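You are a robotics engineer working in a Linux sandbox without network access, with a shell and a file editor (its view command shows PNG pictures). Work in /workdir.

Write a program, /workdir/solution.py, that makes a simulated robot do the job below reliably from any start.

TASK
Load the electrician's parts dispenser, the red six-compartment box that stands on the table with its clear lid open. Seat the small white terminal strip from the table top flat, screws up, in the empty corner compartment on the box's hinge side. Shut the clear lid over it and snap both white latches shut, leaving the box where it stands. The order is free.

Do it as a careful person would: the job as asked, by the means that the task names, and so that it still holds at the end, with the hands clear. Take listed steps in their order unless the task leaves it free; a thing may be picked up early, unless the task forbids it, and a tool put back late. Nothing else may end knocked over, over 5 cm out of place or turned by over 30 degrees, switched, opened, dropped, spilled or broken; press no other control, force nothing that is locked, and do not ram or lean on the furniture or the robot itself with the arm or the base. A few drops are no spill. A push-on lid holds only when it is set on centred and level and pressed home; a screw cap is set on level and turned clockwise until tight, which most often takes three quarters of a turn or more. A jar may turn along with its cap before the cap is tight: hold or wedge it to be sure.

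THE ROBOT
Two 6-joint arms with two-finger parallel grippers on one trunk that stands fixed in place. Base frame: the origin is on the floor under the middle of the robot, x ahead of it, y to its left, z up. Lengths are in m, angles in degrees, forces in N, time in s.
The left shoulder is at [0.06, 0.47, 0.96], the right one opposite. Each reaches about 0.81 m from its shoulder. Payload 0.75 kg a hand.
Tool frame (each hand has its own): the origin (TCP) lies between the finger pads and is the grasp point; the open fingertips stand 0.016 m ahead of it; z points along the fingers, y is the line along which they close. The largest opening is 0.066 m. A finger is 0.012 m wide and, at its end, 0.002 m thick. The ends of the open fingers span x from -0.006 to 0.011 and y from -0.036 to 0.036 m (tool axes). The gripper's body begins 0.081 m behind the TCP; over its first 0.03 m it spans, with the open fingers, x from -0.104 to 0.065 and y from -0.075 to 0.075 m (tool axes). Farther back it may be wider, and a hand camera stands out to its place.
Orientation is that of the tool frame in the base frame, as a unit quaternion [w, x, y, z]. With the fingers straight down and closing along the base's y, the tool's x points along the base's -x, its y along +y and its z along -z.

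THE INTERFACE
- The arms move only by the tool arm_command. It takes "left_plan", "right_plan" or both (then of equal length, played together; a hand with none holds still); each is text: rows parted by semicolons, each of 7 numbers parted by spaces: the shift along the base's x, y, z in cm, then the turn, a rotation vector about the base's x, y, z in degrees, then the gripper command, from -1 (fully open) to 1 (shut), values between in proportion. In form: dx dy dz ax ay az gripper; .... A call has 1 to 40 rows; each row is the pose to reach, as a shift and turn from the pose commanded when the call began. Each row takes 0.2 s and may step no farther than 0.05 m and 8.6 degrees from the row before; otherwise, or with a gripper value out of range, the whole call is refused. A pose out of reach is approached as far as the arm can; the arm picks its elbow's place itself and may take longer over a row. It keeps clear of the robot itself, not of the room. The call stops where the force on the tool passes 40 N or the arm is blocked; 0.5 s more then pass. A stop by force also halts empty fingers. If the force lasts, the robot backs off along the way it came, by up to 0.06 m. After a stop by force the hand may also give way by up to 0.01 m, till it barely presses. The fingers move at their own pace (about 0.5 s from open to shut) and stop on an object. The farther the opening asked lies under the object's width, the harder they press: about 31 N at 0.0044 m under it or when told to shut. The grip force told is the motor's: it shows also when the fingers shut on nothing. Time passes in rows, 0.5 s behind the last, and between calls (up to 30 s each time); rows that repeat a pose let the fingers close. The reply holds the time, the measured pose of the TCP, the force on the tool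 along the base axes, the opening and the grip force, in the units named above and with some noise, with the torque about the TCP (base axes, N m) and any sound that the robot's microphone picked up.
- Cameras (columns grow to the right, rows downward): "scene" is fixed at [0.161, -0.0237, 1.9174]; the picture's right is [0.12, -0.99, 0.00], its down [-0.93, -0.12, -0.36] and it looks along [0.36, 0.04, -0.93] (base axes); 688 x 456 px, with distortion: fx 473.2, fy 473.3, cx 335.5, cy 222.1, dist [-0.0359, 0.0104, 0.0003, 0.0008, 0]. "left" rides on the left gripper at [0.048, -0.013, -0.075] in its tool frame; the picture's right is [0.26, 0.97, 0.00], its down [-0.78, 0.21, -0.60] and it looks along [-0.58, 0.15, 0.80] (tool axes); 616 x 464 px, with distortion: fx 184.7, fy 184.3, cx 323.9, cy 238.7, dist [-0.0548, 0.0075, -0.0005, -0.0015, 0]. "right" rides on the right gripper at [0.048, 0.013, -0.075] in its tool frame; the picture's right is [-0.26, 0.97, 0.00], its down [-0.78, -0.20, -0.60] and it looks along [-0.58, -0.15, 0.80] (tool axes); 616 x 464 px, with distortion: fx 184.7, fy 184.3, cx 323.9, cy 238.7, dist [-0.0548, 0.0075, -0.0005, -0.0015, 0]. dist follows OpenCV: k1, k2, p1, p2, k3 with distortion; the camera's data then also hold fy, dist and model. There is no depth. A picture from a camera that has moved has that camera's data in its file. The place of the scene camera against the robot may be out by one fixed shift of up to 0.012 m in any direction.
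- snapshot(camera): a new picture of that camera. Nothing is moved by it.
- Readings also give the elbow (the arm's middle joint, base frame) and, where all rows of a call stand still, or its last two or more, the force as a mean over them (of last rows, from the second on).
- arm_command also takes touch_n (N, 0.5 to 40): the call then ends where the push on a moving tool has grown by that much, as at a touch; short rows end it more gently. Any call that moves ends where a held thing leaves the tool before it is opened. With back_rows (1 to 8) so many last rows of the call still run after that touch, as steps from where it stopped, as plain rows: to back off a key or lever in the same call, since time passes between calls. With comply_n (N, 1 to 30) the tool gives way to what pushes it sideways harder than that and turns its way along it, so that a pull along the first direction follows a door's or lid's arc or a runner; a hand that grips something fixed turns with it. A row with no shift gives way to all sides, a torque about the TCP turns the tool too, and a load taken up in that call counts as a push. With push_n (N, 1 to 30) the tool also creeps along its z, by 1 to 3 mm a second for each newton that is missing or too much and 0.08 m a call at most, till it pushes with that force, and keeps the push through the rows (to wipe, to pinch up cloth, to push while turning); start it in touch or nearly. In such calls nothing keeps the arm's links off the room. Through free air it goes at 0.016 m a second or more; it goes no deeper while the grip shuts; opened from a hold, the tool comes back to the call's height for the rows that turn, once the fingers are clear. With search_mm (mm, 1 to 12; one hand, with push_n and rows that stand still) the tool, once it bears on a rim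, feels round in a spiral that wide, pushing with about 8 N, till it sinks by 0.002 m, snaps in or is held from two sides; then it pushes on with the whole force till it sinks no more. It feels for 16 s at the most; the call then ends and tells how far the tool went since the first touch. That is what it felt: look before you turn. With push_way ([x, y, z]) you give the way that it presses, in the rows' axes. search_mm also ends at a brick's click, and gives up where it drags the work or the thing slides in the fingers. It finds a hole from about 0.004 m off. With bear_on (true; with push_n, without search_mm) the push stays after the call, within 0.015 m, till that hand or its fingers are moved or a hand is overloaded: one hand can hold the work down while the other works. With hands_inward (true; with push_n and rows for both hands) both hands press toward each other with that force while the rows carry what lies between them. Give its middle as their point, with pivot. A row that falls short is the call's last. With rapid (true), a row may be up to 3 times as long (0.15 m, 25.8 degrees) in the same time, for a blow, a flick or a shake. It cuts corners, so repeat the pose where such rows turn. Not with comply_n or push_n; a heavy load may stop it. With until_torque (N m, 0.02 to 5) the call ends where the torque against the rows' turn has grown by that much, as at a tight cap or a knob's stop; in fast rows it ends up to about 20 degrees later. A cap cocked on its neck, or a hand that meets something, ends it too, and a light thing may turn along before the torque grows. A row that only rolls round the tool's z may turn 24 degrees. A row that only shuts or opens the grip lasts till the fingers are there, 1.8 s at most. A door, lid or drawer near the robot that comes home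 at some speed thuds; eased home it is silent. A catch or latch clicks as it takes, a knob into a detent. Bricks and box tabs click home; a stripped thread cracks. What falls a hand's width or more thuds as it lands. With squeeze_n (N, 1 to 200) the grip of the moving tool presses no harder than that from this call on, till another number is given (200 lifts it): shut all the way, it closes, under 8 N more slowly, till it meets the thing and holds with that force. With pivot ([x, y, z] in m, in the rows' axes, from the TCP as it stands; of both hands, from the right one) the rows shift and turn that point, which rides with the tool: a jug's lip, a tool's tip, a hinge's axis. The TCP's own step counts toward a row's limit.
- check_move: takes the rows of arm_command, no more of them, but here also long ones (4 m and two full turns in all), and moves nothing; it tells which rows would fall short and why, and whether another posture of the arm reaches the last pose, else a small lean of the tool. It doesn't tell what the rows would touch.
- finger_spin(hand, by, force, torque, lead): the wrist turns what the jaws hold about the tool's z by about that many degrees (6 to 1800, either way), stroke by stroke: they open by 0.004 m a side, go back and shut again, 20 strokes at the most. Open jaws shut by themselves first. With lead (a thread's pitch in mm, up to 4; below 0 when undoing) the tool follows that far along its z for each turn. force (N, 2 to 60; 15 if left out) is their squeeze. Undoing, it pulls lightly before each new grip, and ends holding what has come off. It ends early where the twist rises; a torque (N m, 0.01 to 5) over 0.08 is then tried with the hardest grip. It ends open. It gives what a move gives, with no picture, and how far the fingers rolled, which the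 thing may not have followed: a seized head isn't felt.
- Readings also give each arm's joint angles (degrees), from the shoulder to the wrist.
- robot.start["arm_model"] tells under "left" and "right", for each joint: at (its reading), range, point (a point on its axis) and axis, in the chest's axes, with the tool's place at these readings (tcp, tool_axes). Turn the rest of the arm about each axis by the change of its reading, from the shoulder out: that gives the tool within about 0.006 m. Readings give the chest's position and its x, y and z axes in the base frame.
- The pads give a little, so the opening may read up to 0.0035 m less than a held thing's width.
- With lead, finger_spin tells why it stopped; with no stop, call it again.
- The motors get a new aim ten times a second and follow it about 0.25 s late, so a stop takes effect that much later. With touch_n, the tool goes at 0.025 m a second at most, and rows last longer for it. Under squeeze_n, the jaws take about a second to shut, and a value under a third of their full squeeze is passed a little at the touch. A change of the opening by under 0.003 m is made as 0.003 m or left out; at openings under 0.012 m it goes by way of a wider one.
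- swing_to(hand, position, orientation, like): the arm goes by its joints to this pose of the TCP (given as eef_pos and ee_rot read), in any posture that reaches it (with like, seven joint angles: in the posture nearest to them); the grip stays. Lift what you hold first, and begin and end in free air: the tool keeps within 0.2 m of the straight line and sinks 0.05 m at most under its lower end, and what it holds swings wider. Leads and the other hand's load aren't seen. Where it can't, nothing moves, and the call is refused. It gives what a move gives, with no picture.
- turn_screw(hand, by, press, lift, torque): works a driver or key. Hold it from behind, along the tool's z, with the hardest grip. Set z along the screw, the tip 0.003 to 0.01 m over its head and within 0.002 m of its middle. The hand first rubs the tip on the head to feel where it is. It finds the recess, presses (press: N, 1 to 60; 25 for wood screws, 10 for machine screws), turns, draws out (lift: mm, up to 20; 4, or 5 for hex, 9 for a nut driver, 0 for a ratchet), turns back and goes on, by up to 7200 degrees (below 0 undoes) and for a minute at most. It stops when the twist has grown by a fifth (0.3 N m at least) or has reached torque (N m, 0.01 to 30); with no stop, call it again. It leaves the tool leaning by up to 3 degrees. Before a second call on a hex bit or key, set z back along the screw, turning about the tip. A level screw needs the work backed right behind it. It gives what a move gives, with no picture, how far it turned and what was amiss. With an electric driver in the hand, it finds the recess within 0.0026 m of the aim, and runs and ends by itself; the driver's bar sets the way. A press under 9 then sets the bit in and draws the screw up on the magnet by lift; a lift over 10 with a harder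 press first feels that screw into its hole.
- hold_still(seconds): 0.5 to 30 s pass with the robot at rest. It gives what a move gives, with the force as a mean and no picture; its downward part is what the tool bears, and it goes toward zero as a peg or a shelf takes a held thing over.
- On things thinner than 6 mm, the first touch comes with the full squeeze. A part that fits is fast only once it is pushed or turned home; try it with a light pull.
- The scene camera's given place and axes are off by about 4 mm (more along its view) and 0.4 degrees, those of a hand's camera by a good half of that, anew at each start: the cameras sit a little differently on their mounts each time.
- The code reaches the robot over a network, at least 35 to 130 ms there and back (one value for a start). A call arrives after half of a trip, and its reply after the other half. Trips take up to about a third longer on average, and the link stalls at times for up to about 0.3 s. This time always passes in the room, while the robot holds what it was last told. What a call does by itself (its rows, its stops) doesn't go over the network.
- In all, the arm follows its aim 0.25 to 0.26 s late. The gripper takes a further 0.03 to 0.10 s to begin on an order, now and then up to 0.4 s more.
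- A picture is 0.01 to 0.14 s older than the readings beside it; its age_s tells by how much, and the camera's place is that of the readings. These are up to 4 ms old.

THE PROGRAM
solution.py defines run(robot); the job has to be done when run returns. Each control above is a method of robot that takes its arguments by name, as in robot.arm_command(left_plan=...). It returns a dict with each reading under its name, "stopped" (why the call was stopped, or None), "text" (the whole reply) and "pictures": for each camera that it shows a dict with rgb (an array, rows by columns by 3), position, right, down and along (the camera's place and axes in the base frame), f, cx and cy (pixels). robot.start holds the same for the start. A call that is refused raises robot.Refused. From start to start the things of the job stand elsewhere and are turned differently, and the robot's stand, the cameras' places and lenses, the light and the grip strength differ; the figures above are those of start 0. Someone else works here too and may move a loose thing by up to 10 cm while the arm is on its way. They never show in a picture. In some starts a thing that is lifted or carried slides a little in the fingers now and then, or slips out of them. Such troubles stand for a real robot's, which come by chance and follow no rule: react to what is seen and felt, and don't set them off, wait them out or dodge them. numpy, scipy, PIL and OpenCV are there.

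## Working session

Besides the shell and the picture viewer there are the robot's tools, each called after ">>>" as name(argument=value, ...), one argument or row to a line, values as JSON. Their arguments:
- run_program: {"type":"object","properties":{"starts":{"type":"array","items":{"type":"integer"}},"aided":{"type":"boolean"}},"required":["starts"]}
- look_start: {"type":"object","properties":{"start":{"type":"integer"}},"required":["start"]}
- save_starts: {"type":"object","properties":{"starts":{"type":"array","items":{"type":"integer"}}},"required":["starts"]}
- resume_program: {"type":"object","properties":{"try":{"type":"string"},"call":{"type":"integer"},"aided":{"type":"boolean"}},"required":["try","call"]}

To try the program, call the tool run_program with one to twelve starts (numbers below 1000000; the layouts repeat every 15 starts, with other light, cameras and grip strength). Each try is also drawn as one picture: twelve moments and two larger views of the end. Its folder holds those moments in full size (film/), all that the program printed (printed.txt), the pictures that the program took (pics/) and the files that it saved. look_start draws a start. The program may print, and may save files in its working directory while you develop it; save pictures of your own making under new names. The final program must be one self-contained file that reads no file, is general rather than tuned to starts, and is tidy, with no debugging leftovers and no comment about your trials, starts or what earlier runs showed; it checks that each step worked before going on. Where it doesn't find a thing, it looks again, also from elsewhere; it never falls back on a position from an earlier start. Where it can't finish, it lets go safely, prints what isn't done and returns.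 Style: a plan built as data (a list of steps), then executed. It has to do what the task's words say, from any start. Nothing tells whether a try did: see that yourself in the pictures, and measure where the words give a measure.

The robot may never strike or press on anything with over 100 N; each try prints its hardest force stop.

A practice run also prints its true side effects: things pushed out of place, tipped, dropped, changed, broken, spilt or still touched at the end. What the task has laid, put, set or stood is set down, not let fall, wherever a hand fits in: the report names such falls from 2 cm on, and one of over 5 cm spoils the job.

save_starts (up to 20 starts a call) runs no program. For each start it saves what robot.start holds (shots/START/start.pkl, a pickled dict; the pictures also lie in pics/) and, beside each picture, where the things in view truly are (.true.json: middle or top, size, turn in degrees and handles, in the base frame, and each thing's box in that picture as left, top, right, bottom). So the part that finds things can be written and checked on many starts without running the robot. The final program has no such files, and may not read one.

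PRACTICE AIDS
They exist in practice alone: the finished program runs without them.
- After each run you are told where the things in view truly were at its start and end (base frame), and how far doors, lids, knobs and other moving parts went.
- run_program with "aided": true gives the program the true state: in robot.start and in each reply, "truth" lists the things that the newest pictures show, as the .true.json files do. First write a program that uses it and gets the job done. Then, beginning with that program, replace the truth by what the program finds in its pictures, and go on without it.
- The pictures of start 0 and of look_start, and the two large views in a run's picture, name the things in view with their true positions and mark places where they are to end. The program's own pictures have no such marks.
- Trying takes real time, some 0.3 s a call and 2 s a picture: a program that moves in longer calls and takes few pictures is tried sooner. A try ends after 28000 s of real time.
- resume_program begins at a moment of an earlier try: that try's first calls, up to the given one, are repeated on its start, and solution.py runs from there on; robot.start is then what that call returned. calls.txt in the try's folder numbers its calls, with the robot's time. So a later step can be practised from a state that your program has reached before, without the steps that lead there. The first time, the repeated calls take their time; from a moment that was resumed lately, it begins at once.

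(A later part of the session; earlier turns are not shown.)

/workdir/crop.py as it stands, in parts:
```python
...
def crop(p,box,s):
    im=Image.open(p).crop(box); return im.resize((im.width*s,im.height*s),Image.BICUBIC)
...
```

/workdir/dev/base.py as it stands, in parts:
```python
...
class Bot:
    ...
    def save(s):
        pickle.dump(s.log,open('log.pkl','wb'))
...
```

View /tmp/m.png

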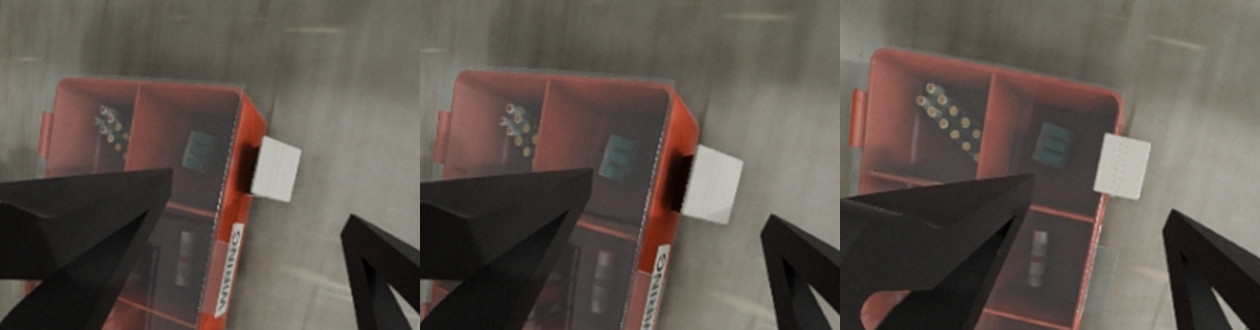

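>>> run_program(
  starts=[224,225,226],
)

```text
start 224: the program ran to its end; ended at 255 s after 164 calls; force stops 0; side effects: none; picture: runs/041_start224/film.png
truly, at the start (base frame, m): terminal strip middle [0.556, 0.063, 0.887], turned -113.0 degrees; empty corner of the wiring compartment box top [0.566, 0.159, 0.888], turned -90.0 degrees; wiring compartment box lid middle [0.62, 0.224, 0.995], turned to 91.9 degrees (shut 0.0, open 92.0); wiring compartment box left latch middle [0.448, 0.285, 0.928], turned to 45.5 degrees (shut 0.0, open 80.0); wiring compartment box right latch middle [0.449, 0.161, 0.928], turned to 45.3 degrees (shut 0.0, open 80.0); voltage pen switch middle [0.448, 0.422, 0.903], slid to 0.0 (shut 0.0, open 0.01); voltage pen middle [0.46, 0.381, 0.889], turned -74.0 degrees; cartridge fuse middle [0.498, 0.226, 0.899], turned -87.0 degrees; wiring compartment box middle [0.533, 0.224, 0.908], turned -90.0 degrees; wire connector middle [0.503, 0.155, 0.9], turned -97.0 degrees; cartridge fuse middle [0.567, 0.286, 0.892], turned -88.0 degrees; wire connector middle [0.567, 0.22, 0.893], turned -86.0 degrees; cabinet lift pawl middle [0.665, -0.723, 1.086], turned to 0.0 degrees (shut 0.0, open 40.0)
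truly, at the end (base frame, m): terminal strip middle [0.564, 0.157, 0.893], turned -38.0 degrees; empty corner of the wiring compartment box top [0.563, 0.162, 0.886], turned -90.0 degrees; wiring compartment box lid middle [0.528, 0.224, 0.931], turned to -0.0 degrees (shut 0.0, open 92.0); wiring compartment box left latch middle [0.454, 0.286, 0.932], turned to 0.0 degrees (shut 0.0, open 80.0); wiring compartment box right latch middle [0.454, 0.162, 0.925], turned to 0.0 degrees (shut 0.0, open 80.0); voltage pen switch middle [0.448, 0.423, 0.908], slid to 0.0 (shut 0.0, open 0.01); voltage pen middle [0.459, 0.382, 0.892], turned -74.0 degrees; cartridge fuse middle [0.495, 0.228, 0.895], turned -87.0 degrees; wiring compartment box middle [0.529, 0.226, 0.907], turned -90.0 degrees; wire connector middle [0.5, 0.156, 0.891], turned -96.0 degrees; cartridge fuse middle [0.565, 0.287, 0.898], turned -89.0 degrees; wire connector middle [0.564, 0.221, 0.895], turned -87.0 degrees
truly, parts that move: wiring compartment box lid turns from 0 (shut) to 92 (open) degrees: 91.9 at the start, -0 to 92 on the way, -0 at the end; wiring compartment box left latch turns from 0 (shut) to 80 (open) degrees: 45.5 at the start, -0 to 45.7 on the way, 0 at the end; wiring compartment box right latch turns from 0 (shut) to 80 (open) degrees: 45.3 at the start, -0 to 45.4 on the way, 0 at the end; voltage pen switch slides from 0 (shut) to 10 (open) mm: 0 at the start, 0 to 0 on the way, 0 at the end; cabinet lift pawl turns from 0 (shut) to 40 (open) degrees: 0 at the start, 0 to 0 on the way, 0 at the end; socket parts drawer slides from 0 (shut) to 372 (open) mm: 0 at the start, 0 to 0 on the way, 0 at the end; pipe bender lever turns from 0 (shut) to 100 (open) degrees: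 0 at the start, 0 to 0 on the way, 0 at the end; last length of the pipe in the bender turns from 0 (shut) to 30 (open) degrees: 0 at the start, 0 to 0 on the way, 0 at the end
Done: the strip is seated, the lid is shut and both latches have clicked.

start 225: the program ran to its end; ended at 243 s after 162 calls; force stops 0; side effects: none; picture: runs/041_start225/film.png
truly, at the start (base frame, m): terminal strip middle [0.432, -0.13, 0.887], turned -64.0 degrees; empty corner of the wiring compartment box top [0.616, 0.059, 0.888], turned -90.0 degrees; wiring compartment box lid middle [0.67, 0.124, 0.995], turned to 91.9 degrees (shut 0.0, open 92.0); wiring compartment box left latch middle [0.498, 0.185, 0.928], turned to 45.5 degrees (shut 0.0, open 80.0); wiring compartment box right latch middle [0.499, 0.061, 0.928], turned to 45.3 degrees (shut 0.0, open 80.0); voltage pen switch middle [0.498, 0.322, 0.903], slid to 0.0 (shut 0.0, open 0.01); voltage pen middle [0.51, 0.281, 0.889], turned -74.0 degrees; cartridge fuse middle [0.548, 0.126, 0.899], turned -87.0 degrees; wire connector middle [0.553, 0.055, 0.9], turned -97.0 degrees; wiring compartment box middle [0.583, 0.124, 0.908], turned -90.0 degrees; cartridge fuse middle [0.617, 0.186, 0.892], turned -88.0 degrees; wire connector middle [0.617, 0.12, 0.893], turned -86.0 degrees
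truly, at the end (base frame, m): terminal strip middle [0.615, 0.056, 0.893], turned -37.0 degrees; empty corner of the wiring compartment box top [0.617, 0.063, 0.886], turned -88.0 degrees; wiring compartment box lid middle [0.58, 0.125, 0.931], turned to -0.0 degrees (shut 0.0, open 92.0); wiring compartment box left latch middle [0.504, 0.185, 0.931], turned to 0.0 degrees (shut 0.0, open 80.0); wiring compartment box right latch middle [0.507, 0.061, 0.924], turned to 0.0 degrees (shut 0.0, open 80.0); voltage pen switch middle [0.492, 0.331, 0.908], slid to 0.0 (shut 0.0, open 0.01); voltage pen middle [0.504, 0.29, 0.892], turned -74.0 degrees; cartridge fuse middle [0.547, 0.127, 0.894], turned -86.0 degrees; wiring compartment box middle [0.581, 0.126, 0.907], turned -88.0 degrees; wire connector middle [0.553, 0.055, 0.891], turned -95.0 degrees; cartridge fuse middle [0.615, 0.188, 0.898], turned -86.0 degrees; wire connector middle [0.616, 0.12, 0.895], turned -85.0 degrees
truly, parts that move: wiring compartment box lid turns from 0 (shut) to 92 (open) degrees: 91.9 at the start, -0 to 92 on the way, -0 at the end; wiring compartment box left latch turns from 0 (shut) to 80 (open) degrees: 45.5 at the start, -0 to 45.7 on the way, 0 at the end; wiring compartment box right latch turns from 0 (shut) to 80 (open) degrees: 45.3 at the start, -0 to 45.4 on the way, 0 at the end; voltage pen switch slides from 0 (shut) to 10 (open) mm: 0 at the start, 0 to 0 on the way, 0 at the end; cross-line laser switch slides from 0 (shut) to 24 (open) mm: 0 at the start, 0 to 0 on the way, 0 at the end; socket parts drawer slides from 0 (shut) to 372 (open) mm: 0 at the start, 0 to 0 on the way, 0 at the end; pipe bender lever turns from 0 (shut) to 100 (open) degrees: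 0 at the start, 0 to 0 on the way, 0 at the end; last length of the pipe in the bender turns from 0 (shut) to 30 (open) degrees: 0 at the start, 0 to 0 on the way, 0 at the end
Done: the strip is seated, the lid is shut and both latches have clicked.

start 226: the program ran to its end; ended at 237 s after 161 calls; force stops 0; side effects: none; picture: runs/041_start226/film.png
truly, at the start (base frame, m): terminal strip middle [0.451, -0.051, 0.887], turned -106.0 degrees; empty corner of the wiring compartment box top [0.616, 0.109, 0.888], turned -90.0 degrees; wiring compartment box lid middle [0.67, 0.174, 0.995], turned to 91.9 degrees (shut 0.0, open 92.0); wiring compartment box left latch middle [0.498, 0.235, 0.928], turned to 45.5 degrees (shut 0.0, open 80.0); wiring compartment box right latch middle [0.499, 0.111, 0.928], turned to 45.3 degrees (shut 0.0, open 80.0); cartridge fuse middle [0.548, 0.176, 0.899], turned -87.0 degrees; voltage pen switch middle [0.498, 0.372, 0.903], slid to 0.0 (shut 0.0, open 0.01); voltage pen middle [0.51, 0.331, 0.889], turned -74.0 degrees; wire connector middle [0.553, 0.105, 0.9], turned -97.0 degrees; wiring compartment box middle [0.583, 0.174, 0.908], turned -90.0 degrees
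truly, at the end (base frame, m): terminal strip middle [0.617, 0.099, 0.893], turned -36.0 degrees; empty corner of the wiring compartment box top [0.617, 0.101, 0.886], turned -88.0 degrees; wiring compartment box lid middle [0.579, 0.163, 0.93], turned to -0.0 degrees (shut 0.0, open 92.0); wiring compartment box left latch middle [0.503, 0.222, 0.929], turned to 0.0 degrees (shut 0.0, open 80.0); wiring compartment box right latch middle [0.507, 0.098, 0.924], turned to 0.0 degrees (shut 0.0, open 80.0); voltage pen switch middle [0.497, 0.371, 0.918], slid to 0.0 (shut 0.0, open 0.01); voltage pen middle [0.508, 0.332, 0.897], turned -75.0 degrees; cartridge fuse middle [0.546, 0.165, 0.893], turned -85.0 degrees; wire connector middle [0.553, 0.093, 0.891], turned -95.0 degrees; wiring compartment box middle [0.58, 0.164, 0.905], turned -88.0 degrees; cartridge fuse middle [0.615, 0.227, 0.896], turned -86.0 degrees
truly, parts that move: wiring compartment box lid turns from 0 (shut) to 92 (open) degrees: 91.9 at the start, -0 to 91.9 on the way, -0 at the end; wiring compartment box left latch turns from 0 (shut) to 80 (open) degrees: 45.5 at the start, -0 to 45.7 on the way, 0 at the end; wiring compartment box right latch turns from 0 (shut) to 80 (open) degrees: 45.3 at the start, -0 to 45.4 on the way, 0 at the end; voltage pen switch slides from 0 (shut) to 10 (open) mm: 0 at the start, 0 to 0 on the way, 0 at the end; cross-line laser switch slides from 0 (shut) to 24 (open) mm: 0 at the start, 0 to 0 on the way, 0 at the end; socket parts drawer slides from 0 (shut) to 372 (open) mm: 0 at the start, 0 to 0 on the way, 0 at the end; pipe bender lever turns from 0 (shut) to 100 (open) degrees: 0 at the start, 0 to 0 on the way, 0 at the end; last length of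 the pipe in the bender turns from 0 (shut) to 30 (open) degrees: 0 at the start, 0 to 0 on the way, 0 at the end
Done: the strip is seated, the lid is shut and both latches have clicked.
```

```bash
cd /workdir; cmp solution.py dev/final_040.py && cmp solution.py runs/041_start226/solution.py && cmp solution.py runs/040_start212/solution.py && echo "solution.py is the tested file"; grep -H "Could not\|Not done" runs/04[01]_*/printed.txt | cut -c6-130; python3 - <<'E'
from PIL import Image
import glob
W=Image.new('RGB',(3*420,660))
for i,s in enumerate((224,225,226)):
    F=sorted(glob.glob(f'runs/041_start{s}/pics/*_left.png'))
    for j,k in enumerate((-5,-1)):
        W.paste(Image.open(F[k]).crop((150,70,430,290)).resize((420,330),Image.LANCZOS),(i*420,j*330))
W.save('/tmp/m.png')
E
```

```text
solution.py is the tested file
040_start212/printed.txt:Could not lay the strip ready: the strip has moved.
040_start214/printed.txt:Could not carry the strip: the left arm was stopped: stopped in row 1 (left hand): the held thing le
040_start214/printed.txt:Could not pick up the strip: the strip has moved.
040_start216/printed.txt:Could not lay the strip ready: the strip has moved.
040_start216/printed.txt:Could not lay the strip ready: the strip has moved.
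040_start220/printed.txt:Could not lay the strip ready: the strip has moved.
040_start221/printed.txt:Could not pick up the strip: the strip has moved.
```

View /tmp/m.png

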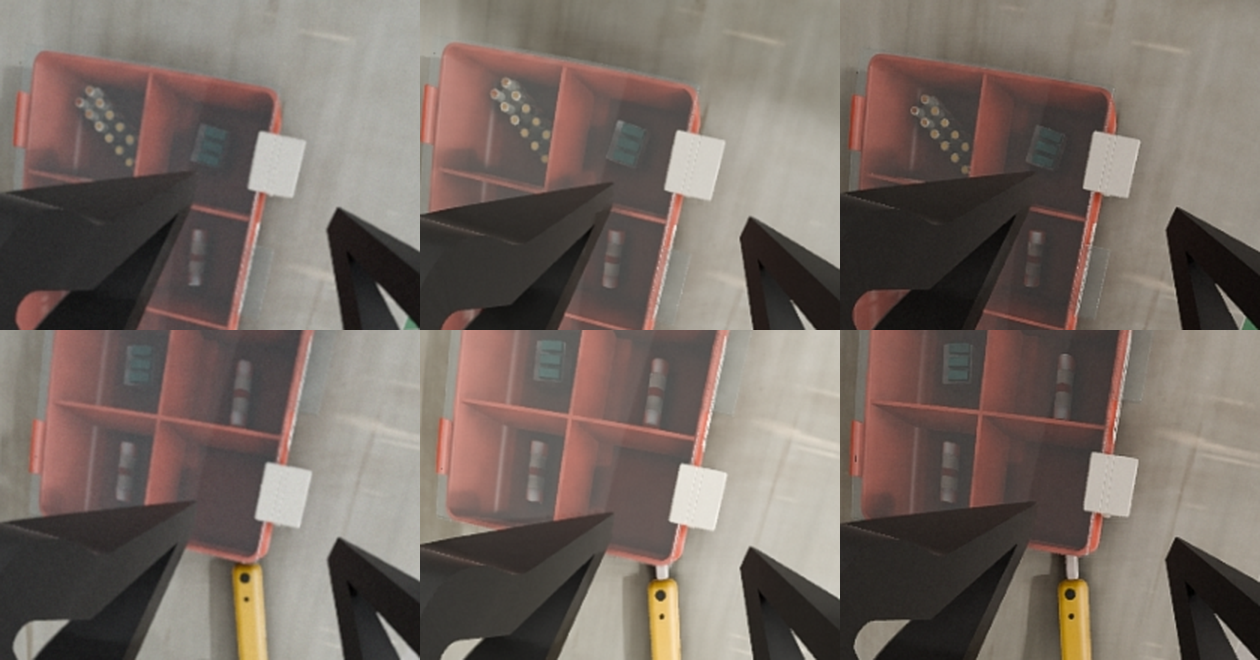

